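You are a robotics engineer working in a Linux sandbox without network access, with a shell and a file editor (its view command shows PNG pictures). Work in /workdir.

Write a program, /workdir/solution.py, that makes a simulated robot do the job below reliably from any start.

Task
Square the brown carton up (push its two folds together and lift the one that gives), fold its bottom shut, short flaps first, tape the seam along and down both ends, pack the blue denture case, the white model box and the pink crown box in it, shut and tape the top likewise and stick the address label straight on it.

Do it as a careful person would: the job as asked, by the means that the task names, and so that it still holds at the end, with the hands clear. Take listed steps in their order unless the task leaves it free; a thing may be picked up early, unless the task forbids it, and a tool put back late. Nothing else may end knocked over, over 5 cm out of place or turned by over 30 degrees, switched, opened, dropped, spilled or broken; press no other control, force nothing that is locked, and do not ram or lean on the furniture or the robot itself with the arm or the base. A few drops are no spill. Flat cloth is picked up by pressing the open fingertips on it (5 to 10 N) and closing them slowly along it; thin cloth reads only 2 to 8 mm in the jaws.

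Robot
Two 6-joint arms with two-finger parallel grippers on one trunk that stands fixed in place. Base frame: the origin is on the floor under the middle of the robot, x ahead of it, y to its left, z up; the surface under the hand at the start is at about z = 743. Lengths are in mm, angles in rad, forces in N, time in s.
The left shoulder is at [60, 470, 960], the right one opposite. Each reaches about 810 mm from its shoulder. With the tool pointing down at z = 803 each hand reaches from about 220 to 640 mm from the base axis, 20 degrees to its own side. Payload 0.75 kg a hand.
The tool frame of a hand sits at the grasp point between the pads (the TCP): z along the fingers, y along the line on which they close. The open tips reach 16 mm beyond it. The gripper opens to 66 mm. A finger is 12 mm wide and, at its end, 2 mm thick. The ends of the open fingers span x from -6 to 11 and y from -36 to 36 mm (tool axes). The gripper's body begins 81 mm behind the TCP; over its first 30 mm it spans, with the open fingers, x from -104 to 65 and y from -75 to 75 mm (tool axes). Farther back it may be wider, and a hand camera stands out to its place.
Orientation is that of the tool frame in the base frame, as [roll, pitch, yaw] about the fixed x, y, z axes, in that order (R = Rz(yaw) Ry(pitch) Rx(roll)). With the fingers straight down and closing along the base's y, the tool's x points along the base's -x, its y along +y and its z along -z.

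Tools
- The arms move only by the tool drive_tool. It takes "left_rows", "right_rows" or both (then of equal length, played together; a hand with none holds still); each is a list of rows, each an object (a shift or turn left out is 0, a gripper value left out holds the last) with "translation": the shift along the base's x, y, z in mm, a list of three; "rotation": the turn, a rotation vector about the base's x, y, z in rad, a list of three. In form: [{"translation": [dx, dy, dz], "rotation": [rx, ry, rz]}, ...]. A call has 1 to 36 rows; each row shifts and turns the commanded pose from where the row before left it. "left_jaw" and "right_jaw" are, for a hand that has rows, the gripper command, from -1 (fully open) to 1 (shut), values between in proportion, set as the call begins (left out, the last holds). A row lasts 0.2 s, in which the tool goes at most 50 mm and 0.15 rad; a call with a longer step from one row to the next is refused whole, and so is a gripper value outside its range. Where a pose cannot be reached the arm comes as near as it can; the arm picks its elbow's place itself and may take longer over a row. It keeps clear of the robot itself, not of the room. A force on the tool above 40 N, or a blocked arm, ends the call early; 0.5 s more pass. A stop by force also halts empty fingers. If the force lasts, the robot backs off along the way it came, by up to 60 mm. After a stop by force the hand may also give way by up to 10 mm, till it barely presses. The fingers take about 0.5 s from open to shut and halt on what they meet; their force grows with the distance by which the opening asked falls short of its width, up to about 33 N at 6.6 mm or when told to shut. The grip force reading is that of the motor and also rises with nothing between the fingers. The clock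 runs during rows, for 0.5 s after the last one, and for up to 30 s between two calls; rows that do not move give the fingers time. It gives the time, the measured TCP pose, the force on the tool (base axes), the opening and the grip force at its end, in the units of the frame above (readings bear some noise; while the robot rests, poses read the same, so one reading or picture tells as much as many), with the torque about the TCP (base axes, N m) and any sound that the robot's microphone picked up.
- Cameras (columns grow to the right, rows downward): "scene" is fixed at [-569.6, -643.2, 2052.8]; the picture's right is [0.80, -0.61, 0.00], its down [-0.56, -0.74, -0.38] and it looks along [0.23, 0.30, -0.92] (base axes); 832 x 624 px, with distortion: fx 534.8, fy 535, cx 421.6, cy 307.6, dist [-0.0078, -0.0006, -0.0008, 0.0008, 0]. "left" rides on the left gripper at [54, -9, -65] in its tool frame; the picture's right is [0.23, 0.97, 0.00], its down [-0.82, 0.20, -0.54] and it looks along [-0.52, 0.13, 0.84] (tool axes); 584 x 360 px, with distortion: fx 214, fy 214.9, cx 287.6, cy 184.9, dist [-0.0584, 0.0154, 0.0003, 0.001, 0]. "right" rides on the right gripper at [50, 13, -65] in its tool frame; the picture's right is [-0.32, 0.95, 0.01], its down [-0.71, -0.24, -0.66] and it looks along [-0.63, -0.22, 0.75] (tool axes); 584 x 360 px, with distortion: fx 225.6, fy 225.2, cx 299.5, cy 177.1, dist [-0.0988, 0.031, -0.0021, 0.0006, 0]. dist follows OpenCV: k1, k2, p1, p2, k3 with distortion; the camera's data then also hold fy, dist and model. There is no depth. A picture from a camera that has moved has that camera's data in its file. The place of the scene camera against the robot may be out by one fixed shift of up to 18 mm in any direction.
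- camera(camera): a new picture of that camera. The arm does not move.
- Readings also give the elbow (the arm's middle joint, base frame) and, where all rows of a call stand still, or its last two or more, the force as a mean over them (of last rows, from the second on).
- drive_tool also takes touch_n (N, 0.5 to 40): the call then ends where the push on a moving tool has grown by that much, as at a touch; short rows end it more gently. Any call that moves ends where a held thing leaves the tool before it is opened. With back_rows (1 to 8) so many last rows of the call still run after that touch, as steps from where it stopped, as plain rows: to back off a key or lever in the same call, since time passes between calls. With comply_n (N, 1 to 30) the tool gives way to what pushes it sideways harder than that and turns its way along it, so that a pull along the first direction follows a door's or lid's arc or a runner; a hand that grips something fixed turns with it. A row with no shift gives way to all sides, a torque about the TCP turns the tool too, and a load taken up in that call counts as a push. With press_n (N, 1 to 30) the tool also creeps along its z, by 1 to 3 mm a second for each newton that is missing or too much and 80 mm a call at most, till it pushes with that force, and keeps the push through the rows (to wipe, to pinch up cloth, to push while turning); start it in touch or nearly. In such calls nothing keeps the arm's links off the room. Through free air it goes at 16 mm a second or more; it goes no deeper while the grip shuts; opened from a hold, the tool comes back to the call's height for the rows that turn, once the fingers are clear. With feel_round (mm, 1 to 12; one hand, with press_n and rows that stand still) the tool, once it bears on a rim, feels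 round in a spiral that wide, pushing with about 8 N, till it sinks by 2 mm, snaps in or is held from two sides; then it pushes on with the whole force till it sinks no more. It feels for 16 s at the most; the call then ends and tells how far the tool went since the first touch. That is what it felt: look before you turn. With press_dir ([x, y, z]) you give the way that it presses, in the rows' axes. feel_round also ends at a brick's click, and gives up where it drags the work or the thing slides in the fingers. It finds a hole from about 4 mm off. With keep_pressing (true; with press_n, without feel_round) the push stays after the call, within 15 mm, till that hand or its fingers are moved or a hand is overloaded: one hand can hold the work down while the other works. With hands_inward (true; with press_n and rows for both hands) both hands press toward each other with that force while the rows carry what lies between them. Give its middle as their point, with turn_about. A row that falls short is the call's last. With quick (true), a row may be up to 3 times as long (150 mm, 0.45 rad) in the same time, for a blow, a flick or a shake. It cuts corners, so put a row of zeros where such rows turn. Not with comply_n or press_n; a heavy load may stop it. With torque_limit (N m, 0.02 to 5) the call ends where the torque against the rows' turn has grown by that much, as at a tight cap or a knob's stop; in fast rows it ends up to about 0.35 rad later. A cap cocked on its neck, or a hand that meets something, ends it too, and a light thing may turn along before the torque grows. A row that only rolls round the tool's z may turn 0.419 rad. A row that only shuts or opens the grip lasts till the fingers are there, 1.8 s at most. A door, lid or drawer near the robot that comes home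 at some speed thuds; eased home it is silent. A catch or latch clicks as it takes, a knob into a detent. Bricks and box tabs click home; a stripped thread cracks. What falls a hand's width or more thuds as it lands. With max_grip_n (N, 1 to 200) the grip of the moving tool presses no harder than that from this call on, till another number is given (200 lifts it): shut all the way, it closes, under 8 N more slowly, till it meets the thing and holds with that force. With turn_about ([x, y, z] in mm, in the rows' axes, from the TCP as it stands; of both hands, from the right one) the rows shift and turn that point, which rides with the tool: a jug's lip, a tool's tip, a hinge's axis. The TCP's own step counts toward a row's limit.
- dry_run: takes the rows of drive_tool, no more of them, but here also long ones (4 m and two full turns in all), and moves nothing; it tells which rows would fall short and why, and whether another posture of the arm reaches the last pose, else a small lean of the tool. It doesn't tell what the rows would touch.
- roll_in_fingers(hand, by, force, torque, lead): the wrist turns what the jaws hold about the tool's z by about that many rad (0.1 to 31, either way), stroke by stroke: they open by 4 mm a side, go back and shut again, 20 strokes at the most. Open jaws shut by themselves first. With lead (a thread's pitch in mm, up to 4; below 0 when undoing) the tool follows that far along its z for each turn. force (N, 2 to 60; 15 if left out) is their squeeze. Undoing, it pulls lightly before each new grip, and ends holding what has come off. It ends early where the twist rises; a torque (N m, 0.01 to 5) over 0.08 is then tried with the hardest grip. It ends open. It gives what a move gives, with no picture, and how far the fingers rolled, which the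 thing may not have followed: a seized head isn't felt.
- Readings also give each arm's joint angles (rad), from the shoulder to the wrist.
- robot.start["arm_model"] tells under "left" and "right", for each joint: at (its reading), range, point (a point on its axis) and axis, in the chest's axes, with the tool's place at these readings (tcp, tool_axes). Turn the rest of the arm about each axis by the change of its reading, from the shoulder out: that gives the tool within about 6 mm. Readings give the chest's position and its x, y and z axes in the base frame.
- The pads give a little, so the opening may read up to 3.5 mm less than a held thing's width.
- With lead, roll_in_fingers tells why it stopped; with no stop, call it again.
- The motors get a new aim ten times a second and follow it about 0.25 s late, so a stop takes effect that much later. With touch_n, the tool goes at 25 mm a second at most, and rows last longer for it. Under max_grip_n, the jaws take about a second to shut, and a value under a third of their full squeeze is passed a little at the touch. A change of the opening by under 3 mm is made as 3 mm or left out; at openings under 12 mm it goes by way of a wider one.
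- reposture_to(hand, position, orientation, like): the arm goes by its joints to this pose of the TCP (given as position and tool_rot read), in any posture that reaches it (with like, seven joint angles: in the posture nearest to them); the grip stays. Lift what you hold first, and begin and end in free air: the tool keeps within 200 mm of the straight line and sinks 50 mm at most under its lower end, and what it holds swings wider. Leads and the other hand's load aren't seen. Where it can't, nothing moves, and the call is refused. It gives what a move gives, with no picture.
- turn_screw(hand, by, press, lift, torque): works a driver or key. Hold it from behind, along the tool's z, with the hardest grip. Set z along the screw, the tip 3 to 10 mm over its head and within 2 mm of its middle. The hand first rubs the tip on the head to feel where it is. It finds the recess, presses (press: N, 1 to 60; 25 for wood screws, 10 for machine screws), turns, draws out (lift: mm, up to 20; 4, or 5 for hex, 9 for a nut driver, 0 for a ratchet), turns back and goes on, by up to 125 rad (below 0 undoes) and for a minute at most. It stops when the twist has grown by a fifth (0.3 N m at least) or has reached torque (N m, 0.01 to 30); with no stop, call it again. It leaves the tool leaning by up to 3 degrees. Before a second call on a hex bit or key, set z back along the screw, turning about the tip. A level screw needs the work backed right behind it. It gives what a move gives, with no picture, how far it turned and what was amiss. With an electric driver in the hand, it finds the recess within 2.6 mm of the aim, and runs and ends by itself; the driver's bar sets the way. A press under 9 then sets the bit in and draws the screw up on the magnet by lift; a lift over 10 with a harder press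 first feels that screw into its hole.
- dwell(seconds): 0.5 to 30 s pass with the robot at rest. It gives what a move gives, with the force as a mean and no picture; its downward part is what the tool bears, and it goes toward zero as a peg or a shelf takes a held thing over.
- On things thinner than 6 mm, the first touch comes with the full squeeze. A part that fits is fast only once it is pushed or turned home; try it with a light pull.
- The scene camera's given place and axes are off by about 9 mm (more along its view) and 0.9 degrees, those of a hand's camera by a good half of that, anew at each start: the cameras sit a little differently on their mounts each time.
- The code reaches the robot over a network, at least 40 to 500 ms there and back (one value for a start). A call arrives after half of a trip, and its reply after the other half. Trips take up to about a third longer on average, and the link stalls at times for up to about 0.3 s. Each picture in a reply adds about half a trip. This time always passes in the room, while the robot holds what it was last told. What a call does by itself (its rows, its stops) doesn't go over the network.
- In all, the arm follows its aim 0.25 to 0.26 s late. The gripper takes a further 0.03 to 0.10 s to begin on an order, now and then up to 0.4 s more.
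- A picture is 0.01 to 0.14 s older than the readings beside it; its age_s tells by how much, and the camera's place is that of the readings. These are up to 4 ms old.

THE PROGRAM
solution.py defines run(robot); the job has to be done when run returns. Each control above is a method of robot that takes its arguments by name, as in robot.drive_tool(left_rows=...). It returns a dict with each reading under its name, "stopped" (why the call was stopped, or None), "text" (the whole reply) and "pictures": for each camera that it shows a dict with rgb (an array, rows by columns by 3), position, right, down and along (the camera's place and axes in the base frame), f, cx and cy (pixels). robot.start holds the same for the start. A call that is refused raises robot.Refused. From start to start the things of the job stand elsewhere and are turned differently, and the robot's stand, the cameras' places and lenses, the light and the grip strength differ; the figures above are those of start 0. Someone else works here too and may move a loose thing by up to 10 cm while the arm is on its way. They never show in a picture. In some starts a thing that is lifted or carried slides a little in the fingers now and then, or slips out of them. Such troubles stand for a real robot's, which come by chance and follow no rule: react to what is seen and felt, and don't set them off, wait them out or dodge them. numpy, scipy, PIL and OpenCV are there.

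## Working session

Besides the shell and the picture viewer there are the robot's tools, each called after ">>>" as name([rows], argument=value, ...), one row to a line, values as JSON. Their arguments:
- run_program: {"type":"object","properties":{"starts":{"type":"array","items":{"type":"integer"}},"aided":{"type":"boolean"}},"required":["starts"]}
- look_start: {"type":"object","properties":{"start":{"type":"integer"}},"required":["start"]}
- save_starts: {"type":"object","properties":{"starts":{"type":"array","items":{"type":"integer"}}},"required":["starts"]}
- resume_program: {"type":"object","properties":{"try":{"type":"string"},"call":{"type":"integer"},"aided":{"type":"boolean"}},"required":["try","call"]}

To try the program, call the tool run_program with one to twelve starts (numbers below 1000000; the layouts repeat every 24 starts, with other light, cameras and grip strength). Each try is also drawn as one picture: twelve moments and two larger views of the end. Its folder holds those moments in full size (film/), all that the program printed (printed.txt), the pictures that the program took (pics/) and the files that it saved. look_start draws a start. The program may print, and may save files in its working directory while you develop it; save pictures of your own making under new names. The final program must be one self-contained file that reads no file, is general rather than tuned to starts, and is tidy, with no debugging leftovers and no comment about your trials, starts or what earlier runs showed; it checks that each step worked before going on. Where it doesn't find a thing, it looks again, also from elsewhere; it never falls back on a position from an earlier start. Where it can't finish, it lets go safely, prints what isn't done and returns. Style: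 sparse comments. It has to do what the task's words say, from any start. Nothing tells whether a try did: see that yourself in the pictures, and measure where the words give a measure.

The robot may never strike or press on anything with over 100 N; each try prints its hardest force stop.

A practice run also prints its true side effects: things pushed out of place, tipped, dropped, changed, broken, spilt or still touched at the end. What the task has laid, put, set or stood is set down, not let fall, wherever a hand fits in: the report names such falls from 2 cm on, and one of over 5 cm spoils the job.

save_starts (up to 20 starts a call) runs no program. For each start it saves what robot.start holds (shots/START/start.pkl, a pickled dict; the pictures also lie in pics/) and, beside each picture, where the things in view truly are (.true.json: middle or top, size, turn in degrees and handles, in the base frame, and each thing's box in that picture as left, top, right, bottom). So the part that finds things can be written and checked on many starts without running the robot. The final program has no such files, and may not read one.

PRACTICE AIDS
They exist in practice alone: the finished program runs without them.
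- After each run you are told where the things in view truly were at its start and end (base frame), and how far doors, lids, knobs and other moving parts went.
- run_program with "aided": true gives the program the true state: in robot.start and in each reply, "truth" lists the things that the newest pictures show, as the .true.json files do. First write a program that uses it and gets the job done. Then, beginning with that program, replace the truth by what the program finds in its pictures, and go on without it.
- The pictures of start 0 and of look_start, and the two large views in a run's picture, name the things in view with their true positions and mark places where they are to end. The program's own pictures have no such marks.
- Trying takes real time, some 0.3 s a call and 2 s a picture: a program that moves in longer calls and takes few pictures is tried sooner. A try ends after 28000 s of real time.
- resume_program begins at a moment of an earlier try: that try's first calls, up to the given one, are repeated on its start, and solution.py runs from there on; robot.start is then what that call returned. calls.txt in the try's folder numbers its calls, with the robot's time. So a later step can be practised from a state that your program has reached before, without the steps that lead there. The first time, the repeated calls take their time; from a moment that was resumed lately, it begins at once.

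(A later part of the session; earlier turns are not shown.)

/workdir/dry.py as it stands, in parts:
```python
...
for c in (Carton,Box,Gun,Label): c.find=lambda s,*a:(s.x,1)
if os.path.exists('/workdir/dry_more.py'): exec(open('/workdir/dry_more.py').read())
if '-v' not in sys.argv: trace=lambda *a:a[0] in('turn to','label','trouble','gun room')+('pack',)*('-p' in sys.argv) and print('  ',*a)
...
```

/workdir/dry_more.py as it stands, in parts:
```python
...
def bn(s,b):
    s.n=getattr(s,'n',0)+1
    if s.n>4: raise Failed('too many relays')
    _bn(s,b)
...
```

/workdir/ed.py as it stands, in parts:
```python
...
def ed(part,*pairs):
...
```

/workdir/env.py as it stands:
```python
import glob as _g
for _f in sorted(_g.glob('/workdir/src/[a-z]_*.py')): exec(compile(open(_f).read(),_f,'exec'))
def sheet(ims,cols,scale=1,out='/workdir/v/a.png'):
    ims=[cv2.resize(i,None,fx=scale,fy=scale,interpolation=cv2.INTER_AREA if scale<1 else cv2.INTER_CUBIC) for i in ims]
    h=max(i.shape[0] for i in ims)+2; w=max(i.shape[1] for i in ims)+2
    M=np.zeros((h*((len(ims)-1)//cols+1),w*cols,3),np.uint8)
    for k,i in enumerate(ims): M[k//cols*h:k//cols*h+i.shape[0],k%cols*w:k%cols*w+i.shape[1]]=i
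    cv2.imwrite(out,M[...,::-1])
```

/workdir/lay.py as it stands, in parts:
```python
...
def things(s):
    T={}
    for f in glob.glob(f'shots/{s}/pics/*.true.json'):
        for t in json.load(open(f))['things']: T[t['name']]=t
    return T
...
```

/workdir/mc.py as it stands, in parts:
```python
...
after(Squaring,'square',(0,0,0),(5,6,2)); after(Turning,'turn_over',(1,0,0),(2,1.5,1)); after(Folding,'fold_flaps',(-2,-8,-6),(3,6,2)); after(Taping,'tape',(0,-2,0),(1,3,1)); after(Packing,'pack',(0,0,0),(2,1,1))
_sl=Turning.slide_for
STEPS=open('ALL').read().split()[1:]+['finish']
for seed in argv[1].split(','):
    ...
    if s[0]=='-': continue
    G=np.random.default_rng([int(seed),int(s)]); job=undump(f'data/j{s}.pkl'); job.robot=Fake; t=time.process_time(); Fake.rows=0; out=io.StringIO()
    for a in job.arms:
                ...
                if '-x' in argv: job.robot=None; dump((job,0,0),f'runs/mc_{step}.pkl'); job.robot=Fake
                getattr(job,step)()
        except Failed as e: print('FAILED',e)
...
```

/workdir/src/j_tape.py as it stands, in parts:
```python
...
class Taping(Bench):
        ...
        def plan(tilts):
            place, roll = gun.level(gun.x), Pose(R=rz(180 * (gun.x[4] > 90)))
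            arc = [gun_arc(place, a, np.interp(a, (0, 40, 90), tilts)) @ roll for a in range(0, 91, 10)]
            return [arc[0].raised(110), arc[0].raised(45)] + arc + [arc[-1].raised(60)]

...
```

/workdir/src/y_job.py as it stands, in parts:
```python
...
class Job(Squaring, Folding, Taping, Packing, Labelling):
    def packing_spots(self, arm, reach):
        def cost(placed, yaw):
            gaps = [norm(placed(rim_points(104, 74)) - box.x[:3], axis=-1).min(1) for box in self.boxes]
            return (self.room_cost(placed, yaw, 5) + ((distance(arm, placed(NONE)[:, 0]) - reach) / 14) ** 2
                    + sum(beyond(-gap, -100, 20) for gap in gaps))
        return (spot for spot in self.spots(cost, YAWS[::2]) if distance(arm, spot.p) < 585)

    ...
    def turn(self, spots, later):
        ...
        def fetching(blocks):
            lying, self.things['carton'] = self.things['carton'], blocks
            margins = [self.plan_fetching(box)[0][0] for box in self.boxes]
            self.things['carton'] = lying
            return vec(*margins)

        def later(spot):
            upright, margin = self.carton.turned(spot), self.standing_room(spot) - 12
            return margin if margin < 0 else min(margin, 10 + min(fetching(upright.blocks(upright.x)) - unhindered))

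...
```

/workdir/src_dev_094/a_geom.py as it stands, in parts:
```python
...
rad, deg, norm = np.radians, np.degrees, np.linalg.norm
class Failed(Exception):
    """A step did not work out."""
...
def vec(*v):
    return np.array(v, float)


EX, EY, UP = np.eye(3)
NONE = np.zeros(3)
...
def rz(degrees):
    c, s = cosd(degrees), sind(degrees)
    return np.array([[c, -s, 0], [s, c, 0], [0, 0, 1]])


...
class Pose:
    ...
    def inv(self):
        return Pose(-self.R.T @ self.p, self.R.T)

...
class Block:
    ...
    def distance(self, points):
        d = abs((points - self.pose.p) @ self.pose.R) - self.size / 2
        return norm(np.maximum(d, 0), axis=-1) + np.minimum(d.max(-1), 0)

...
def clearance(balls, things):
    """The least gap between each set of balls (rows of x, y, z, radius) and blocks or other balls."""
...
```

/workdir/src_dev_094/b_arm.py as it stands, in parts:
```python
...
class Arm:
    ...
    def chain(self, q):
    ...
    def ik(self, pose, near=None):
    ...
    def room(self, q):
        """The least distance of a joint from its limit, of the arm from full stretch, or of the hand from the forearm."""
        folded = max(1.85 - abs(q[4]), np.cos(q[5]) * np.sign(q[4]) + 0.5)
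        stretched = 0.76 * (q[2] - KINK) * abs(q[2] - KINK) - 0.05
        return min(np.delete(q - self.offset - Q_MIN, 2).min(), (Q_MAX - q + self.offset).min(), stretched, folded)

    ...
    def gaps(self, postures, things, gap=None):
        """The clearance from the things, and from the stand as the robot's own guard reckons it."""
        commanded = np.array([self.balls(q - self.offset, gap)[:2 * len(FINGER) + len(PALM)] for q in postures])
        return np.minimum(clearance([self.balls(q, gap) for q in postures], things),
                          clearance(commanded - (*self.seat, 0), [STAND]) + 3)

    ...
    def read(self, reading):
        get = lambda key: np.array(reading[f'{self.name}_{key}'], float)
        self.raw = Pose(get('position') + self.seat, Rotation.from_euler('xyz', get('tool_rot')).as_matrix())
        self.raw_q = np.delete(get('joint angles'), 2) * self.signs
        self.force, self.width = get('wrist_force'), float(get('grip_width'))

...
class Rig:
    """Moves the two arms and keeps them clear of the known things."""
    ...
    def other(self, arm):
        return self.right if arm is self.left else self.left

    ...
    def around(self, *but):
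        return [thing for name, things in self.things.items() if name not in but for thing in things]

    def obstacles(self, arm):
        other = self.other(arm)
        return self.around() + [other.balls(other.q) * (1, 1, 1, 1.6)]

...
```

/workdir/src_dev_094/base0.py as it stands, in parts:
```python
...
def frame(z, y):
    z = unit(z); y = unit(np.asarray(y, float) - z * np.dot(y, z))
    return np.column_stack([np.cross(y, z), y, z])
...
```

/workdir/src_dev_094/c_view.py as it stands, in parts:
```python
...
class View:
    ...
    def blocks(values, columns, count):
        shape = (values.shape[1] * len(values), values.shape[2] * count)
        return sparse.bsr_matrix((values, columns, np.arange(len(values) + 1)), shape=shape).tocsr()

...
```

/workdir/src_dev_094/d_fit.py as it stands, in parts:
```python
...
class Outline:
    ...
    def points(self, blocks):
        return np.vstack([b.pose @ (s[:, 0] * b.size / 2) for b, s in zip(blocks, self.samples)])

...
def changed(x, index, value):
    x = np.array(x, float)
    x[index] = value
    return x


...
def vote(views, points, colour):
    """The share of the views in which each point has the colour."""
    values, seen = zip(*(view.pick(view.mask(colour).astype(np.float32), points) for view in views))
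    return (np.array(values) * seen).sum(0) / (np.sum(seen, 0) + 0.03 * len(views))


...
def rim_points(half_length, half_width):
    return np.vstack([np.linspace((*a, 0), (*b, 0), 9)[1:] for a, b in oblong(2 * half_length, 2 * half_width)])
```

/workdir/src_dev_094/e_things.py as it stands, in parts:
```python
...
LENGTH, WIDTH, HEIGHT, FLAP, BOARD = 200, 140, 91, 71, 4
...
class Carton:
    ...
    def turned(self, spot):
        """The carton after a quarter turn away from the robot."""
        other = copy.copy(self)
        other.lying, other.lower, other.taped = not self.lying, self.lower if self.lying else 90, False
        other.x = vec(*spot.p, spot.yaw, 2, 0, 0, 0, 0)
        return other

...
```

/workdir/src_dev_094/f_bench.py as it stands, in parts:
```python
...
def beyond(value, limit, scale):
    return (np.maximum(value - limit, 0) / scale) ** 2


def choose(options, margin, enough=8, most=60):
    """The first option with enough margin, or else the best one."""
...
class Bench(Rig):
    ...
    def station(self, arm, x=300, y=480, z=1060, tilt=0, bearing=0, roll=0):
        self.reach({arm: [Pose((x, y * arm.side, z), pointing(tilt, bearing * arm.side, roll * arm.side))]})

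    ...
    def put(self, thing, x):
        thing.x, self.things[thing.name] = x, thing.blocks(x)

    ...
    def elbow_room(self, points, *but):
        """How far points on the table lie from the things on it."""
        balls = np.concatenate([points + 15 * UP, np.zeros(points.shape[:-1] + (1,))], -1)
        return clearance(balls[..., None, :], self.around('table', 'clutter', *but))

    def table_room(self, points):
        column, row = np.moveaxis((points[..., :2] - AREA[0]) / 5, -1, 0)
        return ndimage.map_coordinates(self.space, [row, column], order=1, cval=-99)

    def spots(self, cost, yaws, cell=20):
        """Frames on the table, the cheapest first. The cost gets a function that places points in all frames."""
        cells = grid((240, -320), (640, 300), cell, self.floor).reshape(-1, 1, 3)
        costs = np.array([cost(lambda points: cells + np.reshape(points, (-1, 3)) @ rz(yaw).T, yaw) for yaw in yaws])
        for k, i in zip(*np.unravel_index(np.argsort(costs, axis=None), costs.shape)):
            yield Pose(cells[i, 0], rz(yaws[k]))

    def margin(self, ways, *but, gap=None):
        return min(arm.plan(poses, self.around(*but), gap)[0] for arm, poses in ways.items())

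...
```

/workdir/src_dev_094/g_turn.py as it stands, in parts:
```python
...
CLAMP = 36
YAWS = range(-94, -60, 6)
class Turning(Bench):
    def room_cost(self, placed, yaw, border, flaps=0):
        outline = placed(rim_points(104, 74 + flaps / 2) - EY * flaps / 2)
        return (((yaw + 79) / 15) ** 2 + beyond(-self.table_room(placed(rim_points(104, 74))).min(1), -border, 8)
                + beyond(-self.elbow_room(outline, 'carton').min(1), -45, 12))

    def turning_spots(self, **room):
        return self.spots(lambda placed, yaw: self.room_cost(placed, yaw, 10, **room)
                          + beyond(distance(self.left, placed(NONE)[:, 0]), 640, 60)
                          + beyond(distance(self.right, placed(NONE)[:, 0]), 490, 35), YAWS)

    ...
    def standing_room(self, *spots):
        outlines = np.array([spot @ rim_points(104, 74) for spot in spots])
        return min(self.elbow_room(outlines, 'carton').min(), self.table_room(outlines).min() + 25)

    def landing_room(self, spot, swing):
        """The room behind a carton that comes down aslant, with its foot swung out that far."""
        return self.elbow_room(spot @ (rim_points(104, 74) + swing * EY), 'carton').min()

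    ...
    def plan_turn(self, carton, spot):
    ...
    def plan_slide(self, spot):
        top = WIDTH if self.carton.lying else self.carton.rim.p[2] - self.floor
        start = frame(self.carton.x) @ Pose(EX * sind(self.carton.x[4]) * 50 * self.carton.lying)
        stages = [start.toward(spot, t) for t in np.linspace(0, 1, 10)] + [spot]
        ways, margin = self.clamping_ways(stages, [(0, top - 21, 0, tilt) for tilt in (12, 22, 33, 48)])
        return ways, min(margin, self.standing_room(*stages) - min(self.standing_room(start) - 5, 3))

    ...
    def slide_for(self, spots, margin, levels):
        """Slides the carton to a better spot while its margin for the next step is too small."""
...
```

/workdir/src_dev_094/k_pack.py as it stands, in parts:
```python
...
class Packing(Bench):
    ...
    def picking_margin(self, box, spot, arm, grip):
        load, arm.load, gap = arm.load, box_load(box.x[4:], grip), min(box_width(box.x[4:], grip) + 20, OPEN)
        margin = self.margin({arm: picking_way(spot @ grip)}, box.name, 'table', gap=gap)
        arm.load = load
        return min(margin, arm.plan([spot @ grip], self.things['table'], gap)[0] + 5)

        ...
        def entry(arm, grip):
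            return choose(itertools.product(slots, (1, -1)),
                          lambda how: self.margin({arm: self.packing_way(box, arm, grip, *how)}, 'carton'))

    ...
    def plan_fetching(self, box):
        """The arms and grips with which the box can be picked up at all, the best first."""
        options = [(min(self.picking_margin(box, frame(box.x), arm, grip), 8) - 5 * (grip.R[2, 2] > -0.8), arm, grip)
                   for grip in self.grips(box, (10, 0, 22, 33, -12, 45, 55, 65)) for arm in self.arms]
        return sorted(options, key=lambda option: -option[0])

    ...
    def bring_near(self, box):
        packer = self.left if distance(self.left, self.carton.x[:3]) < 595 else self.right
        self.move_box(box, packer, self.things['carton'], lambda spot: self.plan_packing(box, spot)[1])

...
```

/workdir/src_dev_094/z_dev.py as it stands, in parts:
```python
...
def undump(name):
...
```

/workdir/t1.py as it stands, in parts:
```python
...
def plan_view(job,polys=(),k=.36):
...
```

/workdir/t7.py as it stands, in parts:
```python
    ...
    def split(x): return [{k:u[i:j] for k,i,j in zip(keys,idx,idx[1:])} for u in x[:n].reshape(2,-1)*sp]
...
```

```bash
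cd /workdir && export OMP_NUM_THREADS=1; cat > t23.py <<'E'
exec(open('t1.py').read())
job=undump('runs/mc_lay_on_side.pkl')[0]; s=job
job.put(job.carton,changed(job.carton.x,[0,1,3],(382,-131,-88)))
polys=[]
for k,spot in enumerate(itertools.islice(s.turning_spots(flaps=45),400)):
    up=s.carton.turned(spot)
    ways,m=s.plan_turn(s.carton,spot); w2,m2=s.plan_turn(up,spot)
    M=lambda ways:[round(a.plan(w,s.around('carton'),CLAMP)[0]) for a,w in ways.items()]
    if k<14 or min(m,m2)>-3: print(k,spot.p[:2],round(spot.yaw),'own',round(m),M(ways),'stand',round(s.standing_room(spot)),'land',round(s.landing_room(spot,0)),round(s.landing_room(spot,22)),'later',round(m2),M(w2))
    if k<3: polys.append((spot@rim_points(104,74),(0,160,0)))
sheet([plan_view(job,polys,.7)],1)
E
python3 t23.py | head -50
```

```text
0 [ 380. -100.] -82 own 11 [40, 11] stand 52 land 61 62 later -21 [8, -21]
1 [ 380. -100.] -76 own 14 [40, 14] stand 43 land 67 59 later -21 [11, -21]
2 [380. -80.] -76 own 17 [35, 17] stand 40 land 77 55 later -21 [-2, -21]
3 [380. -80.] -82 own 14 [40, 14] stand 47 land 81 59 later -21 [-4, -21]
4 [ 360. -100.] -82 own 14 [40, 14] stand 32 land 65 64 later -21 [9, -21]
5 [ 360. -120.] -82 own 11 [40, 11] stand 35 land 46 44 later -21 [12, -21]
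6 [ 380. -120.] -76 own 12 [40, 12] stand 48 land 48 48 later -21 [15, -21]
7 [ 400. -100.] -82 own 8 [40, 8] stand 59 land 59 42 later -21 [7, -21]
8 [ 400. -100.] -76 own 11 [40, 11] stand 62 land 62 40 later -14 [8, -14]
9 [360. -80.] -88 own 25 [40, 25] stand 37 land 79 74 later -21 [-4, -21]
10 [ 360. -100.] -88 own 23 [40, 23] stand 40 land 61 54 later -21 [9, -21]
11 [ 380. -100.] -70 own 4 [40, 4] stand 38 land 72 56 later -11 [7, -11]
12 [ 380. -100.] -88 own 21 [40, 21] stand 54 land 54 53 later -21 [8, -21]
13 [ 380. -120.] -82 own 8 [40, 8] stand 41 land 41 42 later -21 [18, -21]
33 [400. -80.] -70 own 2 [34, 2] stand 52 land 52 30 later 0 [0, 3]
49 [380. -60.] -70 own 8 [33, 8] stand 30 land 64 42 later -2 [1, -2]
92 [ 340. -120.] -94 own 25 [38, 25] stand 33 land 46 36 later 1 [20, 1]
94 [ 440. -120.] -76 own 1 [39, 1] stand 29 land 29 9 later 0 [24, 0]
100 [380. -40.] -70 own 10 [33, 10] stand 25 land 57 36 later -2 [-2, 7]
110 [ 340. -100.] -94 own 25 [40, 25] stand 28 land 64 55 later -3 [12, -3]
114 [380. -20.] -94 own 33 [33, 35] stand 54 land 59 55 later 3 [3, 12]
117 [ 440. -100.] -76 own 4 [40, 4] stand 26 land 26 7 later 3 [12, 3]
119 [420. -40.] -82 own 13 [33, 13] stand 37 land 37 18 later 0 [0, 2]
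125 [400. -20.] -88 own 30 [33, 30] stand 48 land 48 39 later 3 [3, 3]
132 [400. -20.] -94 own 32 [33, 32] stand 53 land 53 46 later -3 [-3, 7]
149 [380.   0.] -94 own 33 [33, 40] stand 41 land 41 35 later 4 [4, 12]
150 [440. -80.] -82 own 19 [37, 19] stand 22 land 22 1 later 1 [1, 1]
160 [380. -20.] -70 own 12 [33, 12] stand 20 land 47 32 later 0 [0, 16]
162 [420. -20.] -82 own 16 [33, 16] stand 33 land 33 12 later 1 [1, 9]
164 [440. -80.] -76 own 6 [37, 6] stand 19 land 19 4 later 3 [3, 5]
182 [400.   0.] -94 own 30 [30, 40] stand 33 land 33 33 later 2 [2, 12]
185 [400.   0.] -88 own 30 [33, 33] stand 30 land 30 25 later 3 [3, 12]
202 [ 460. -140.] -82 own 3 [26, 7] stand 12 land 12 -3 later -3 [18, -1]
219 [420.   0.] -88 own 25 [34, 30] stand 25 land 25 21 later 5 [5, 13]
224 [380.  20.] -94 own 23 [30, 40] stand 23 land 23 15 later 4 [4, 18]
246 [420.   0.] -82 own 18 [33, 18] stand 20 land 20 8 later 2 [2, 22]
255 [380.   0.] -70 own 10 [33, 14] stand 15 land 28 25 later 2 [2, 14]
266 [440. -20.] -82 own 6 [34, 12] stand 13 land 13 -2 later -2 [-2, 19]
290 [400.  20.] -94 own 8 [28, 40] stand 14 land 14 13 later 8 [8, 15]
299 [400.  20.] -88 own 4 [33, 36] stand 12 land 12 7 later 4 [4, 14]
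313 [ 320. -140.] -94 own 7 [39, 25] stand 13 land 34 25 later -2 [13, -2]
324 [420.  20.] -94 own 4 [25, 40] stand 12 land 12 12 later -1 [-1, 13]
381 [ 320. -120.] -94 own -3 [40, 25] stand 9 land 52 43 later -3 [13, 2]
```

View /workdir/v/a.png

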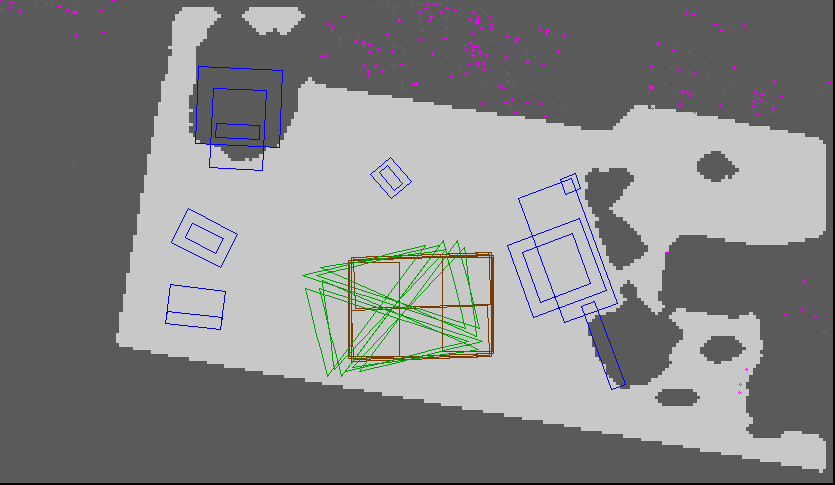

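```bash
cd /workdir && cp -r src src_dev_096 && cat ed.py && python3 - <<'E'
from ed import ed
ed('f',('def choose(','def straight_edge'),'''def choose(options, margins, enough=8, most=60, least=-np.inf):
    """The first option with enough margin, or else the best one. Of several margins the smallest counts.
    The search goes on for longer while no option has the least margin."""
    best = None, -np.inf
    for count, option in enumerate(options, 1):
        value = np.inf
        if all((value := min(value, margin(option))) > best[1] for margin in np.atleast_1d(margins)):
            best = option, value
        if best[1] >= enough or count >= most * (5 if best[1] < least else 1):
            break
    return best


''')
E
sed -n 18,36p src/f_bench.py; grep -n "m - 50\|m - 150\|choose(" src/*.py | cut -c1-190
```

```text
import glob
def ed(part,*pairs):
    f=glob.glob(f'/workdir/src/{part}_*.py')[0]; s=open(f).read()
    for a,b in zip(pairs[::2],pairs[1::2]):
        if isinstance(a,tuple):
            assert s.count(a[0])==1,(s.count(a[0]),a[0]); i=s.index(a[0]); j=s.index(a[1],i+1) if a[1] else len(s); s=s[:i]+b+s[j:]
        else:
            assert s.count(a)==1,(s.count(a),a); s=s.replace(a,b)
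    open(f,'w').write(s)


def choose(options, margins, enough=8, most=60, least=-np.inf):
    """The first option with enough margin, or else the best one. Of several margins the smallest counts.
    The search goes on for longer while no option has the least margin."""
    best = None, -np.inf
    for count, option in enumerate(options, 1):
        value = np.inf
        if all((value := min(value, margin(option))) > best[1] for margin in np.atleast_1d(margins)):
            best = option, value
        if best[1] >= enough or count >= most * (5 if best[1] < least else 1):
            break
    return best


def straight_edge(depth, inside):
    """The depth at which the points change most sharply from outside to inside, and how many of them do."""
    counts, edges = np.histogram(depth, np.arange(-500, 501, 5), weights=inside - 0.5)
    steps = np.convolve(counts, np.repeat((1, -1), 3), 'valid')
src/f_bench.py:20:def choose(options, margins, enough=8, most=60, least=-np.inf):
src/f_bench.py:147:            self.reach({arm: [choose(options, lambda pose: arm.plan([pose], others, OPEN)[0], 20)[0]]}, OPEN)
src/g_turn.py:55:        found = self.both(lambda e: choose((clamping_way(stages, e, grip) for grip in grips),
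src/g_turn.py:97:        spot, _ = choose(spots, lambda s: m - 50 if (m := later(s)) < 0 else min(m, self.plan_turn(self.carton, s)[1]))
src/g_turn.py:103:        self.carton, _ = choose(outcomes, lambda carton: carton.find(views, None, self.floor)[1], 0.5)
src/g_turn.py:113:            spot, better = choose(spots(), lambda s: min(margin(s), 4 * self.plan_slide(s)[1]), 18)
src/h_square.py:46:            hands[arm] = choose(options, lambda hand: self.margin({arm: way(hand)}, 'carton', 'table', gap=60), 10)[0]
src/h_square.py:61:            (_, slide), margin = choose(((here, s) for s in (120, 80, 40, 15)), self.squaring_margin, 6)
src/h_square.py:65:            (goal, _), better = choose(options, self.squaring_margin, 10, 80)
src/i_fold.py:93:        sides, _ = choose((1, -1), lambda k: self.margin(self.folding_ways(rim, k)[2], 'carton'), 12)
src/j_tape.py:71:        tilts, _ = choose(((5, 15, 49), (5, 10, 25), (0, 0, 0), (-5, -15, -35), (25, 35, 55)), lambda t: right.plan(plan(t))[0], 0)
src/j_tape.py:95:        place, _ = choose((rim @ Pose((d, -d, 0)) for d in range(0, 121, 15)), lambda place: right.plan([shown(place)])[0])
src/j_tape.py:120:        least, _ = choose(range(119 - 7 * end, 147, 2), reach, 5)
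src/j_tape.py:138:        way, _ = choose((lowering(steeper, last) for steeper in (0, 8, 16) for last in (40, 50, 30, 58, 20, 10, 0)), suits, 15)
src/k_pack.py:76:            return choose(itertools.product(slots, (1, -1)),
src/k_pack.py:79:        (arm, grip), margin = choose(
src/k_pack.py:81:            lambda o: m - 50 if (m := self.picking_margin(box, spot, *o)) < 0 else min(m, entry(*o)[1]))
src/k_pack.py:100:            edging, margin = choose(ways, lambda poses: self.margin({arm: poses}, box.name, 'table'), 12)
src/k_pack.py:158:        carrier = lambda spot: choose(options, lambda option: self.picking_margin(box, spot, *option))
src/k_pack.py:160:        spot, _ = choose(spots, lambda s: m - 150 if (m := carrier(s)[1]) < 0 else min(m, later(s)), 8, 150)
src/k_pack.py:173:        (arm, side), _ = choose(itertools.product(arms, (1, -1)), lambda o: self.margin({o[0]: peeks(*o)}, 'carton'))
src/k_pack.py:219:            (box, (plan, _)), margin = choose(((b, self.plan_packing(b, frame(b.x))) for b in ready),
src/k_pack.py:223:                box = choose(ready, lambda b: self.plan_fetching(b)[0][0], 4)[0]
src/l_label.py:30:        return choose(itertools.product((35, 42, 28, 48), (90, -90)), lambda how: min(
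src/y_job.py:22:            best, cleared = choose(self.work_spots(), margin, 18, 30)
src/y_job.py:24:            if choose(self.work_spots(), margin, 13, 30)[1] >= min(cleared - 5, 13):
src/y_job.py:27:            box = choose(sorted(self.boxes, key=lambda b: wanted[0].distance(b.x[:3])), lambda b: self.plan_fetching(b)[0][0], 4)[0]
```

```bash
cd /workdir && python3 - <<'E'
from ed import ed
ed('f','def straight_edge','''def mendable(margin):
    """A shortfall counts for little if it can still be made good."""
    return max(margin, margin / 20)


def straight_edge''')
ed('g',"spot, _ = choose(spots, lambda s: m - 50 if (m := later(s)) < 0 else min(m, self.plan_turn(self.carton, s)[1]))",
"""spot, _ = choose(spots, (lambda s: 2 * self.standing_room(s) - 20, lambda s: mendable(later(s)),
                                 lambda s: self.plan_turn(self.carton, s)[1]), least=3)""",
"choose(spots(), lambda s: min(margin(s), 4 * self.plan_slide(s)[1]), 18)","choose(spots(), (margin, lambda s: 4 * self.plan_slide(s)[1]), 18, least=3)")
ed('k',"""            lambda o: m - 50 if (m := self.picking_margin(box, spot, *o)) < 0 else min(m, entry(*o)[1]))""",
"""            (lambda option: self.picking_margin(box, spot, *option), lambda option: entry(*option)[1]))""",
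"lambda s: m - 150 if (m := carrier(s)[1]) < 0 else min(m, later(s)), 8, 150)","(lambda s: carrier(s)[1], lambda s: mendable(later(s))), 8, 150)")
E
cat > mc2.sh <<'E'
#!/bin/bash
# mc2.sh seeds: all states on two CPUs, prints only the lines with remarks
cd /workdir; export OMP_NUM_THREADS=1
python3 mc.py $1 $(seq 0 2 23) $(seq 100 2 111) $(seq 212 2 235) > /tmp/m1 2>&1 & python3 mc.py $1 $(seq 1 2 23) $(seq 101 2 111) $(seq 213 2 235) > /tmp/m2 2>&1; wait
cat /tmp/m1 /tmp/m2 | grep -v 'sl [0-9]$' | cut -c1-330; cat /tmp/m1 /tmp/m2 | wc -l
E
chmod +x mc2.sh; ./mc2.sh 1
```

```text
Still running in the background as job /tmp/bash_jobs.1000/42410f8b1f41 (pid 23893).
```

```bash
cd /workdir; cat /tmp/m1 /tmp/m2 | grep -v 'sl [0-9]$' | cut -c1-330; cat /tmp/m1 /tmp/m2 | wc -l; cat /tmp/m1 /tmp/m2 | awk '{print $5}' | sort -n | tr '\n' ' '
```

```text
1 102 1425s cpu 131 sl 6 | stand_on_top:CL right room 32 at 16 [('clutt', 1, '13/17')] | keep_in_reach:CL left room 22 at 0 [('clutt', -10, '2/17')] | keep_in_reach:CL right room 26 at 12 [('clutt', -1, '12/17')] | keep_in_reach:CL right room 48 at 12 [('clutt', -1, '12/17')]
1 104 1257s cpu 120 sl 5 | stand_upright:CL right room 38 at 3 [('clutt', 2, '3/17'), ('tape ', 0, '13/17')] | keep_in_reach:CL right room 52 at 1 [('clutt', 0, '7/17')]
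1 108 1289s cpu 73 sl 6 | stand_on_top:CL left room 28 at 3 [('clutt', -2, '9/17')] | lay_on_side:CL right room 1 at 16 [] | keep_in_reach:CL left room 33 at 3 [('clutt', 3, '0/17')] | keep_in_reach:Setback: no free way for the left arm.
1 212 1390s cpu 102 sl 5 | pack:Setback: too many relays.
1 214 1009s cpu 62 sl 5 | pack:Setback: too many relays. | pack:arms -42 ['pack_box:207', 'look_inside:175'] | pack:arms -41 ['pack_box:207', 'look_inside:175'] | pack:arms -32 ['pack_box:207', 'look_inside:184'] | pack:arms -32 ['pack:225', 'attempt:192'] | pack:arms -27 ['locate:160', 'look:152'] | pack:FAILED the boxes do not
1 216 1392s cpu 101 sl 4 | keep_in_reach:CL right room 26 at 12 [('clutt', -2, '11/17')]
1 218 1336s cpu 105 sl 6 | keep_in_reach:CL left room 20 at 0 [('clutt', -9, '6/17')]
1 228 1332s cpu 91 sl 0 | tape:Setback: no free way for the right arm. | tape:FAILED the tape does not cover the seam
1 109 1366s cpu 154 sl 5 | pack:Setback: too many relays.
1 219 1393s cpu 93 sl 4 | tape:Setback: no free way for the right arm. | tape:FAILED the tape does not cover the seam
1 225 1293s cpu 23 sl 3 | keep_in_reach:CL right room 47 at 12 [('clutt', -3, '12/17')]
1 235 71s cpu 28 sl 0 | square:Setback: no free way for the right arm. | square:FAILED the folds do not give
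57
8 8 8 8 8 9 10 11 11 11 12 12 12 12 13 13 13 13 13 14 14 14 14 14 15 15 16 16 16 17 18 19 20 21 23 23 23 27 27 28 29 30 32 32 33 49 62 63 73 91 93 101 102 105 120 131 154 
```

```bash
cd /workdir; export OMP_NUM_THREADS=1; (python3 mc.py 1 228 -x | cut -c1-200 | uniq | awk '!s[$0]++' | head -40 > /tmp/a1; mkdir -p runs/mc228; cp runs/mc_*.pkl runs/mc228/; python3 mc.py 1 219 -x | cut -c1-200 | awk '!s[$0]++' | head -40 > /tmp/a2;  mkdir -p runs/mc219; cp runs/mc_*.pkl runs/mc219/); cat /tmp/a1 /tmp/a2
```

```text
== clear_space [ 363. -244.  -96.]
== square [ 363. -244.  -96.]
== stand_on_top [ 346. -272.  -83.]
   turn to [ 380. -160.] -87 12
== keep_in_reach [ 379. -158.  -87.]
== fold_flaps [ 379. -158.  -87.]
== keep_in_reach [ 382. -156.  -92.]
== tape [ 382. -156.  -92.]
   gun room 215
   trouble no free way for the right arm ['lay_gun', 'go', 'ro', 'route']
Setback: no free way for the right arm.
FAILED the tape does not cover the seam
1 228 1332s cpu 106 sl 0
== clear_space [ 406. -103.  -72.]
== square [ 406. -103.  -72.]
== stand_on_top [ 347. -157.  -86.]
   turn to [ 340. -160.] -95 -1
== keep_in_reach [ 345. -163.  -95.]
   turn to slide [ 340. -140.] -95 -22 -2
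   turn to slide [ 340. -140.] -95 -2 -2
== fold_flaps [ 340. -140.  -95.]
== keep_in_reach [ 342. -141. -101.]
   turn to slide [ 340. -140.] -95 -12 -2
== tape [ 340. -140.  -95.]
   gun room 88
   trouble no free way for the right arm ['lay_gun', 'go', 'ro', 'route']
Setback: no free way for the right arm.
FAILED the tape does not cover the seam
1 219 1393s cpu 150 sl 0
```

```bash
cd /workdir; export OMP_NUM_THREADS=1; cat >> dry_more.py <<'E'
_ro2=Rig.route
def ro2(s,a,g):
    try: return _ro2(s,a,g)
    except Failed:
        print('   NOWAY',a.name,[(deg(q).round().astype(int).tolist(),round(a.room(q),2),[(k[:5],round(v)) for k,t in list(s.things.items())+[('arm',s.obstacles(a)[-1:])] if (v:=a.gaps([q],t)[0])<18]) for q in(a.goal_q,g)],deg(a.offset).round(1)); raise
Rig.route=ro2
E
python3 dry.py tape mc228/mc_tape mc219/mc_tape -v | grep -E "NOWAY|lay " | awk '!s[$0]++' | cut -c1-250 | head; python3 mc.py 1 235 -x | grep NOWAY | head -1; python3 - <<'E'
exec(open('t1.py').read())
sheet([plan_view(undump(f'data/j{s}.pkl'),k=.45) for s in (219,3,102,104,108,214)],3)
E
```

```text
lay 2 [46, 78, 40]
   NOWAY right [([42, -20, 88, -18, 70, 52], np.float64(1.01), []), ([-15, -16, 120, -4, 30, 5], np.float64(0.9), [])] [-0.5 -0.1 -0.3  4.1  1.7  2.5]
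lay -7 [45, 69, 40]
   NOWAY right [([55, -22, 89, -26, 76, 65], np.float64(0.84), []), ([11, -13, 117, 3, 31, -4], np.float64(0.96), [('clutt', 15)])] [-0.2  0.3 -0.1  0.5 -1.   2. ]
   NOWAY right [([41, -7, 109, 0, 52, 0], np.float64(1.1), []), ([25, 26, 113, -109, -28, 75], np.float64(0.75), [('clutt', 8)])] [ 0.2 -0.6 -0.5 -1.6 -1.4  2.5]
```

View /workdir/v/a.png

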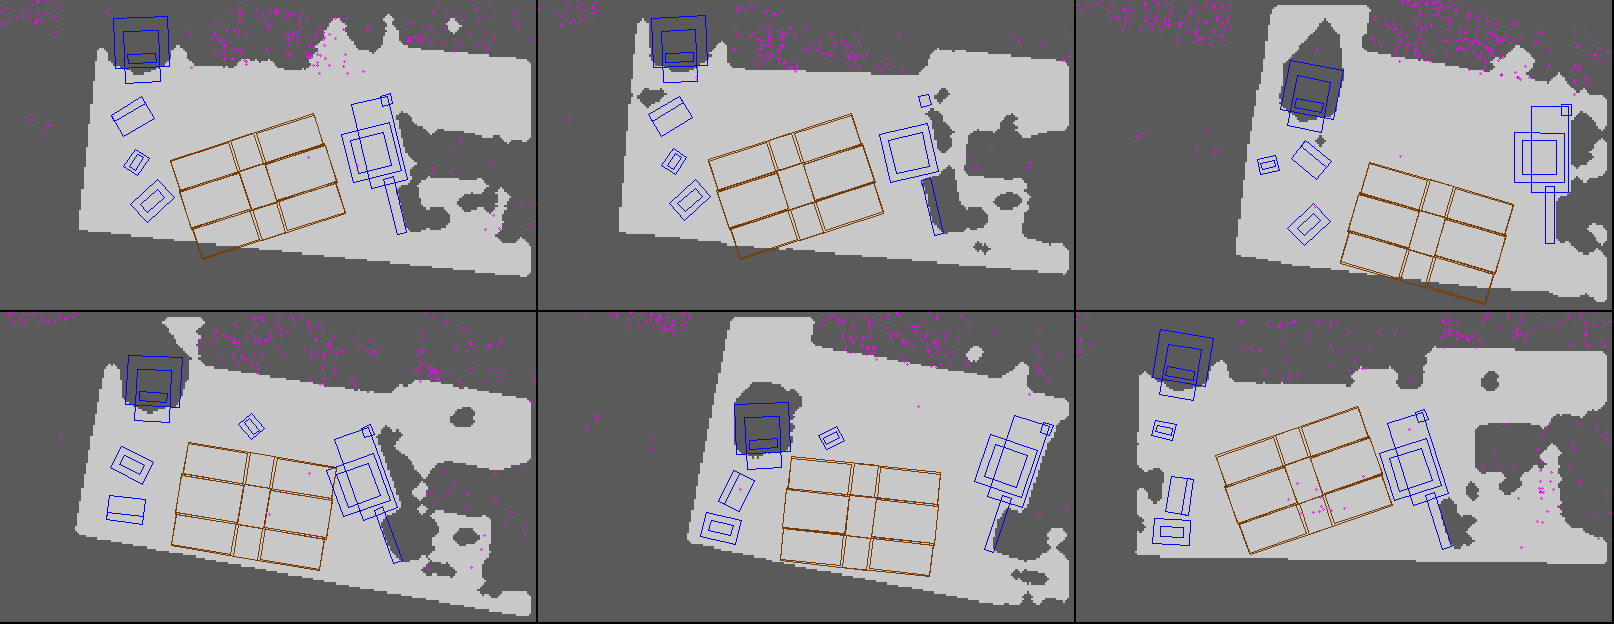

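```bash
cd /workdir; export OMP_NUM_THREADS=1; cat > t24.py <<'E'
exec(open('t1.py').read())
import glob,re
for d in sorted(glob.glob('runs/09[234]_start*'))+['228','235','219']:
    f=min((f for f in glob.glob(d+'/[0-9]*.pkl')),key=lambda f:int(f.split('/')[-1][:-4])) if '/' in d else f'data/j{d}.pkl'
    job=undump(f); job=job[0] if '/' in d else job
    c=job.things['clutter'][0][:,:3]; r=job.table_room(c); nb=(cdist(c,c)<45).sum(1)-1; near=(c[:,0]<620)&(c[:,1]>-600)&(c[:,1]<330)&(c[:,2]>job.floor+40)
    k=(r>15)|near&(nb<2)
    if k.any(): print(d[5:] or d,len(c),*['(%d %d %d r%d n%d)'%(*p-UP*job.floor,a,b) for p,a,b in zip(c[k],r[k],nb[k])][:7])
E
python3 t24.py
```

```text
092_start103 365 (710 -386 53 r34 n6) (710 -386 53 r34 n6) (700 -377 42 r42 n6) (731 -359 90 r23 n2) (699 -354 28 r33 n9) (692 -382 39 r39 n6) (685 -391 21 r33 n6)
092_start107 381 (705 22 24 r17 n0)
092_start111 440 (738 -113 54 r23 n2) (724 -105 40 r30 n2) (737 -112 54 r23 n2) (668 -533 46 r15 n3) (670 -534 46 r17 n3)
092_start112 390 (444 -680 30 r34 n0)
092_start113 429 (344 -699 36 r15 n2) (340 -683 29 r31 n2) (361 -699 46 r15 n3)
092_start114 478 (351 -600 41 r22 n2)
092_start115 409 (501 -649 26 r30 n3) (501 -673 26 r26 n2) (581 -648 36 r23 n4) (580 -643 25 r21 n5) (562 -649 39 r35 n6) (554 -648 22 r33 n6) (535 -640 27 r15 n6)
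092_start119 428 (459 -685 36 r29 n6) (456 -685 22 r29 n6) (457 -655 25 r28 n8) (524 -643 30 r23 n5) (698 -648 47 r36 n1) (692 -635 21 r29 n1)
092_start126 380 (659 -504 36 r51 n3) (661 -489 39 r38 n3) (556 -584 35 r55 n0) (630 -596 22 r15 n0) (670 -478 50 r25 n3) (652 -502 26 r55 n3)
092_start46 427 (353 -559 29 r25 n3) (394 -555 21 r24 n7) (400 -562 23 r17 n8) (375 -565 29 r19 n6) (574 -561 49 r12 n1)
093_start101 382 (433 -655 20 r16 n2) (426 -594 21 r59 n0) (412 -542 21 r62 n0) (524 -620 23 r16 n0)
093_start111 434 (737 -113 54 r23 n3) (714 -88 27 r33 n4) (748 -71 86 r16 n11) (737 -113 54 r23 n3)
093_start113 423 (340 -680 30 r30 n0)
093_start115 415 (554 -646 22 r32 n3) (561 -649 39 r35 n3) (580 -648 36 r21 n3) (580 -643 24 r20 n3) (495 -630 20 r25 n0)
093_start119 428 (449 -678 31 r35 n5) (455 -682 23 r31 n7) (456 -654 25 r29 n9) (524 -644 28 r26 n8) (432 -535 21 r54 n0) (504 -616 25 r21 n6) (642 -653 43 r18 n1)
093_start46 451 (398 -559 30 r20 n12) (359 -558 24 r23 n6) (374 -565 29 r20 n9) (388 -546 29 r34 n10) (403 -556 48 r23 n13) (405 -562 42 r17 n13)
093_start47 383 (462 -676 35 r22 n3) (456 -683 23 r28 n2) (477 -622 21 r43 n2) (431 -531 21 r49 n0) (501 -607 26 r20 n1) (523 -651 31 r22 n4) (701 -632 27 r35 n0)
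093_start69 400 (360 -508 47 r1 n0) (547 -509 60 r-40 n1)
093_start74 306 (475 -589 38 r22 n9) (475 -587 40 r24 n9) (480 -568 26 r35 n7) (772 -105 53 r16 n1) (457 -595 32 r16 n5) (466 -590 45 r20 n7) (504 -588 59 r20 n7)
093_start75 345 (266 -512 38 r21 n0)
094_start113 409 (337 -670 35 r44 n1) (337 -671 35 r43 n1)
094_start115 407 (470 -627 28 r45 n2) (493 -626 24 r22 n2) (508 -671 41 r30 n2) (561 -648 40 r30 n4) (501 -653 25 r33 n4) (519 -679 32 r22 n2) (554 -646 23 r28 n3)
094_start20 474 (707 -658 21 r20 n3) (706 -657 38 r20 n3) (700 -657 33 r16 n3)
094_start28 420 (686 -634 43 r15 n1) (784 121 20 r23 n0)
094_start36 340 (571 299 111 r-208 n1)
094_start46 403 (393 -559 22 r21 n8) (398 -558 30 r21 n8) (427 -557 27 r16 n5) (359 -558 24 r21 n5) (336 -502 37 r69 n0) (375 -564 29 r18 n6) (569 -555 54 r13 n0)
094_start47 374 (689 -673 28 r15 n2) (439 -529 47 r42 n0) (505 -616 24 r19 n3) (690 -234 22 r53 n0) (698 -648 48 r36 n4) (526 -644 30 r20 n3)
228 377 (689 -470 42 r34 n2) (701 -445 33 r34 n7) (698 -415 28 r19 n6) (702 -415 40 r16 n6) (728 -446 92 r21 n9) (685 -480 22 r26 n2) (522 -540 259 r115 n0)
235 316 (490 -655 22 r19 n3) (498 -654 27 r17 n4) (442 -237 254 r125 n0)
219 341 (311 -607 30 r31 n2) (661 -336 37 r45 n1) (684 -293 52 r44 n4) (692 -252 81 r22 n11) (681 -234 53 r15 n12) (735 -273 161 r23 n6) (675 -261 52 r40 n8)
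```

```bash
cd /workdir; export OMP_NUM_THREADS=1; python3 - <<'E'
from ed import ed
ed('f',("        cloud = np.column_stack([cloud, np.full(len(cloud), 20)])","    def accept"),'''        self.map_clutter(cloud)
        self.map_table(views)

''',"    def map_table(",'''    def map_clutter(self, points):
        """Keeps the points that belong to no known thing. The higher one is, the more neighbours it needs to be believed."""
        height, balls = points[:, 2] - self.floor, np.insert(points, 3, 20, 1)
        known = self.around('clutter') + [Block(frame(self.carton.x), (LENGTH + WIDTH, HEIGHT + 2 * FLAP, 600))]
        believed = (height < 290) & ((cdist(points, points) < 45).sum(1) > height / 60)
        self.things['clutter'] = [balls[believed & (clearance(balls[:, None], known) > 0)]]

    def map_table(''')
E
sed -n '140,220p' src/a_geom.py | grep -A14 "^def clearance"; sed -i 's/job.robot=Fake; t=time.process_time(); Fake.rows=0;/job.robot=Fake; job.map_clutter(job.things["clutter"][0][:,:3]); t=time.process_time(); Fake.rows=0;/; s/'"'CL ','arms '"'/'"'CL ','arms ','NOWAY'"'/' mc.py; python3 mc.py 1 214 -x -p | cut -c1-200 | awk '!s[$0]++' | head -40;  mkdir -p runs/mc214; cp runs/mc_*.pkl runs/mc214/
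```

```text
def clearance(balls, things):
    """The least gap between each set of balls (rows of x, y, z, radius) and blocks or other balls."""
    balls = np.asarray(balls)
    flat = balls.reshape(-1, 4)
    gaps = [t.distance(flat[:, :3]) if isinstance(t, Block) else (cdist(flat[:, :3], t[:, :3]) - t[:, 3]).min(1, initial=999)
            for t in things]
    return (np.min(gaps, axis=0) - flat[:, 3]).reshape(balls.shape[:-1]).min(-1)


def carried(pose, balls):
    return np.column_stack([pose @ balls[:, :3], balls[:, 3]])


def filled(poses, step=60, spin=0.35):
    """The poses with further ones between them."""
== clear_space [446. -35. -71.]
== square [446. -35. -71.]
== stand_on_top [366. -67. -90.]
   turn to [ 380. -100.] -79 10
== keep_in_reach [ 379. -102.  -78.]
== fold_flaps [ 379. -102.  -78.]
== keep_in_reach [ 380. -110.  -86.]
== tape [ 380. -110.  -86.]
   gun room 45
slant 21 fr 21
== lay_on_side [ 380. -115.  -85.]
   turn to [360. -60.] -94 7
== stand_upright [360. -64. -93.]
== pack [360. -61. -94.]
   pack white left 28 -1 1 8
   pack blue  left 28 1 1 11
    left room 0.00 jump 0.02 wrist 0.93 [ -53.   27.  120.   37.   53. -173.] ['pack_box:205', 'pick_up:105']
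    left room 0.01 jump 0.01 wrist 0.93 [ -53.   27.  119.   38.   53. -172.] ['pack_box:205', 'pick_up:105']
   pack pink  left 28 1.0 1 9
== keep_in_reach [358. -59. -95.]
   turn to slide [380. -80.] -83 -353 9
== fold_flaps [380. -80. -83.]
== keep_in_reach [375. -91. -91.]
   turn to slide [380. -80.] -83 -4 9
== tape [380. -80. -83.]
   gun room 71
slant 22 fr 22
== stick_label [379. -81. -85.]
   label 35 90 23
== finish [379. -81. -85.]
1 214 1172s cpu 29 sl 0
```

```bash
cd /workdir; export OMP_NUM_THREADS=1; grep -n "^class " src/[g-l]_*.py; python3 - <<'E'
from ed import ed
ed('e',"        self.x, self.tumbled, self.upright = None, False, True\n","        self.x, self.tumbled, self.upright, self.decoy = None, False, True, None\n",
"        body = vote(views, points, self.colour)\n","        body = vote(views, points, self.colour) * (self.upright or self.decoy.distance(points) > 0)\n")
ed('f',"        self.things['feeder'] = [self.label.feeder]\n","""        self.things['feeder'] = [self.label.feeder]
        for box in self.boxes:
            box.decoy = Block(frame(self.label.x), (140, 110, 160))  # the label looks like a box that shows a blank face
""")
ed('y',("    def packing_spots","    def work_margin"),"",
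("        def fetching(blocks):","    def keep_in_reach"),'''        def later(spot):
            upright = self.carton.turned(spot)
            return min(self.fetching_margin(box, upright.blocks(upright.x)) - unhindered[box] + 10 for box in self.boxes)

        unhindered = {box: self.fetching_margin(box, []) for box in self.boxes}
        self.turn(self.packing_spots, later)

''')
ed('k',"class Packing(Bench):","class Packing(Turning):",
"    def packing_way(",'''    def packing_spots(self):
        def suiting(arm, reach):
            def cost(placed, yaw):
                gaps = [norm(placed(rim_points(104, 74)) - box.x[:3], axis=-1).min(1) for box in self.unpacked()]
                return (self.room_cost(placed, yaw, 5) + ((distance(arm, placed(NONE)[:, 0]) - reach) / 14) ** 2
                        + sum(beyond(-gap, -100, 20) for gap in gaps))
            return (spot for spot in self.spots(cost, YAWS[::2]) if distance(arm, spot.p) < 585)
        return itertools.chain(itertools.islice(suiting(self.left, 565), 12), suiting(self.right, 415))

    def unpacked(self):
        return [box for box in self.boxes if box not in self.packed]

    def packing_way(''',
"    def pick_up(",'''    def fetching_margin(self, box, carton):
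        """The best margin for picking the box up if the carton were those blocks."""
        carton, self.things['carton'] = self.things['carton'], carton
        margin = self.plan_fetching(box)[0][0]
        self.things['carton'] = carton
        return margin

    def pick_up(''',
"            edging, margin = choose(ways, lambda poses: self.margin({arm: poses}, box.name, 'table'), 12)\n",
"""            edging, margin = choose(ways, (lambda poses: 100 * arm.room(arm.ik(poses[0], arm.goal_q)) + 2,
                                           lambda poses: self.margin({arm: poses}, box.name, 'table')), 12)
""",
"    def bring_near(self, box):\n",'''    def bring_near(self, box):
        slid = lambda spot: self.carton.blocks(changed(self.carton.x, range(4), (*spot.p, spot.yaw)))
        if self.fetching_margin(box, []) > self.plan_fetching(box)[0][0] + 3:
            self.slide_for(self.packing_spots, lambda spot: 3 * self.fetching_margin(box, slid(spot)), (0,))
''',
"        for pose in peeks(arm, side):\n","        self.station(self.other(arm))\n        for pose in peeks(arm, side):\n",
"""            ready = [box for box in self.boxes if box not in self.packed]
            if not ready:""","""            if not (ready := self.unpacked()):""")
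E
python3 - <<'E'
import re
s=open('/workdir/mc.py').read()
s=s.replace("_sl=Turning.slide_for\n",'''def scatter(s,b,near):
    """the box lands somewhere else: within 100 mm of its place (other worker) or on the way to the carton (slip)"""
    for _ in range(500):
        p=b.x[:3]+(G.uniform(0,1)*(s.carton.x[:3]-b.x[:3])+G.normal(size=3)*35 if near else rz(G.uniform(0,360))[0]*G.uniform(30,100))*(1,1,0); x=vec(*p,b.x[3]+G.uniform(-40,40),*b.x[4:]); o=frame(x)@rim_points(*b.x[4:6]/2)
        if s.table_room(o).min()>0 and s.elbow_room(o,b.name).min()>8 and (abs(frame(s.carton.x).inv()@p)[:2]>(104,74)).any(): print('   scatter',b.name,x[:4].round()); return s.put(b,x)
''').replace("                getattr(job,step)()","                if step=='pack' and int(seed)%2==0: scatter(job,job.boxes[G.integers(3)],G.random()<.6)\n                getattr(job,step)()")
open('/workdir/mc.py','w').write(s)
s=open('/workdir/dry_more.py').read(); open('/workdir/dry_more.py','w').write(s.replace("if s.n>4: raise Failed('too many relays')","if s.n==6: print('Setback many relays')"))
E
./mc2.sh 2
```

```text
src/g_turn.py:29:class Turning(Bench):
src/h_square.py:16:class Squaring(Turning):
src/i_fold.py:25:class Folding(Bench):
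src/j_tape.py:43:class Taping(Bench):
src/k_pack.py:39:class Packing(Bench):
src/l_label.py:18:class Labelling(Bench):
Still running in the background as job /tmp/bash_jobs.1000/ab7b51511eeb (pid 24367).
```

```bash
cd /workdir; tail -n +7 /tmp/bash_jobs.1000/ab7b51511eeb/stdout;  cat /tmp/m1 /tmp/m2 | awk '{print $5}' | sort -n | tail -8| tr '\n' ' '
```

```text
2 0 1176s cpu 21 sl 2 | stand_on_top:CL right room 2 at 5 []
2 234 0s cpu 3 sl 0 | square:NOWAY right [([33, 3, 97, 159, -66, 214], float64(-0.69), []), ([51, - | square:FAILED no free way for the right arm
2 229 845s cpu 19 sl 1 | pack:white model box is out of reach. | pack:Setback many relays | pack:FAILED the boxes do not get into the carton
60
32 34 36 39 39 41 43 115 
```

```bash
cd /workdir; export OMP_NUM_THREADS=1; for d in runs/09[56]_start*; do [ -s $d/printed.txt ] && echo "${d: -3}: $(uniq -c $d/printed.txt | sed 's/Setback: //; s/Not done.*//; s/  */ /g' | cut -c1-110 | tr '\n' '|')"; done; grep -h "trouble\|FAILED" runs/08[2-9]*/log.txt runs/09*/log.txt | grep "'look'\|look:" | cut -c1-200; python3 mc.py 2 229 -x -p | cut -c1-200 | awk '!s[$0]++' | sed -n '/== stand_upright/,$p' | head -20; python3 - <<'E'
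exec(open('t1.py').read())
j=undump('runs/mc_pack.pkl')[0]; print(j.label.x,[b.x for b in j.boxes])
E
```

```text
212:  1 the white model box is not where it was.| 1 the blue denture case is not where it was.| 2 the pink crown box is not where it was.|
213:  1 stopped in row 5 (right hand): the force on the tool passed its limit at 51 N (the readings are from after |
214:  1 a thing has slipped out of the left hand.| 1 the right arm was held up on its way.|
220:  1 Stopped: the tape does not cover the seam. |
223:  1 the white model box is not where it was.|
224:  4 the work is out of reach of the right arm.| 1 Stopped: the carton does not turn over. |
225:  1 the white model box is not where it was.| 1 a finger has landed on the pink crown box.|
226:  1 a thing has slipped out of the right hand.| 1 Stopped: the carton is not to be seen. |
229:  1 a thing has slipped out of the left hand.| 10 the white model box is out of reach.| 1 Stopped: the boxes do not get into the carton. |
== stand_upright [ 363. -142.  -82.]
   turn to [ 360. -180.] -70 10
== pack [ 359. -179.  -69.]
   scatter white model box [571.  -9. 744. 148.]
   pack blue  right 34 -1 1 -129
   pack relay blue  left 10 [290.  30.] 29
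   pack blue  right 22 -1 1 35
   pack pink  right 22 -1.0 1 11
   pack white right 16 1 1 -137
   trouble the white model box is out of reach ['<lambda>', 'bn', 'bring_near', 'move_box']
Setback: the white model box is out of reach.
   pack white right 16 1 1 -131
   pack white right 16 1 1 -125
   pack white right 16 1 1 -119
   pack white right 16 1 1 -113
Setback many relays
   pack white right 16 1 1 -107
   pack white right 16 1 1 -101
   pack white right 16 1 1 -95
   pack white right 16 1 1 -89
[597.4 101.5 821.1  -5.4] [array([324.8, 151.5, 743.9, 130.3,  85.5,  58.6,  41. ]), array([585.9, -13.3, 743.5, 160.1,  73.7,  51.3,  44.6]), array([393.6,  94.6, 743.7,  78.3,  42.1,  34.8,  25.1])]
```

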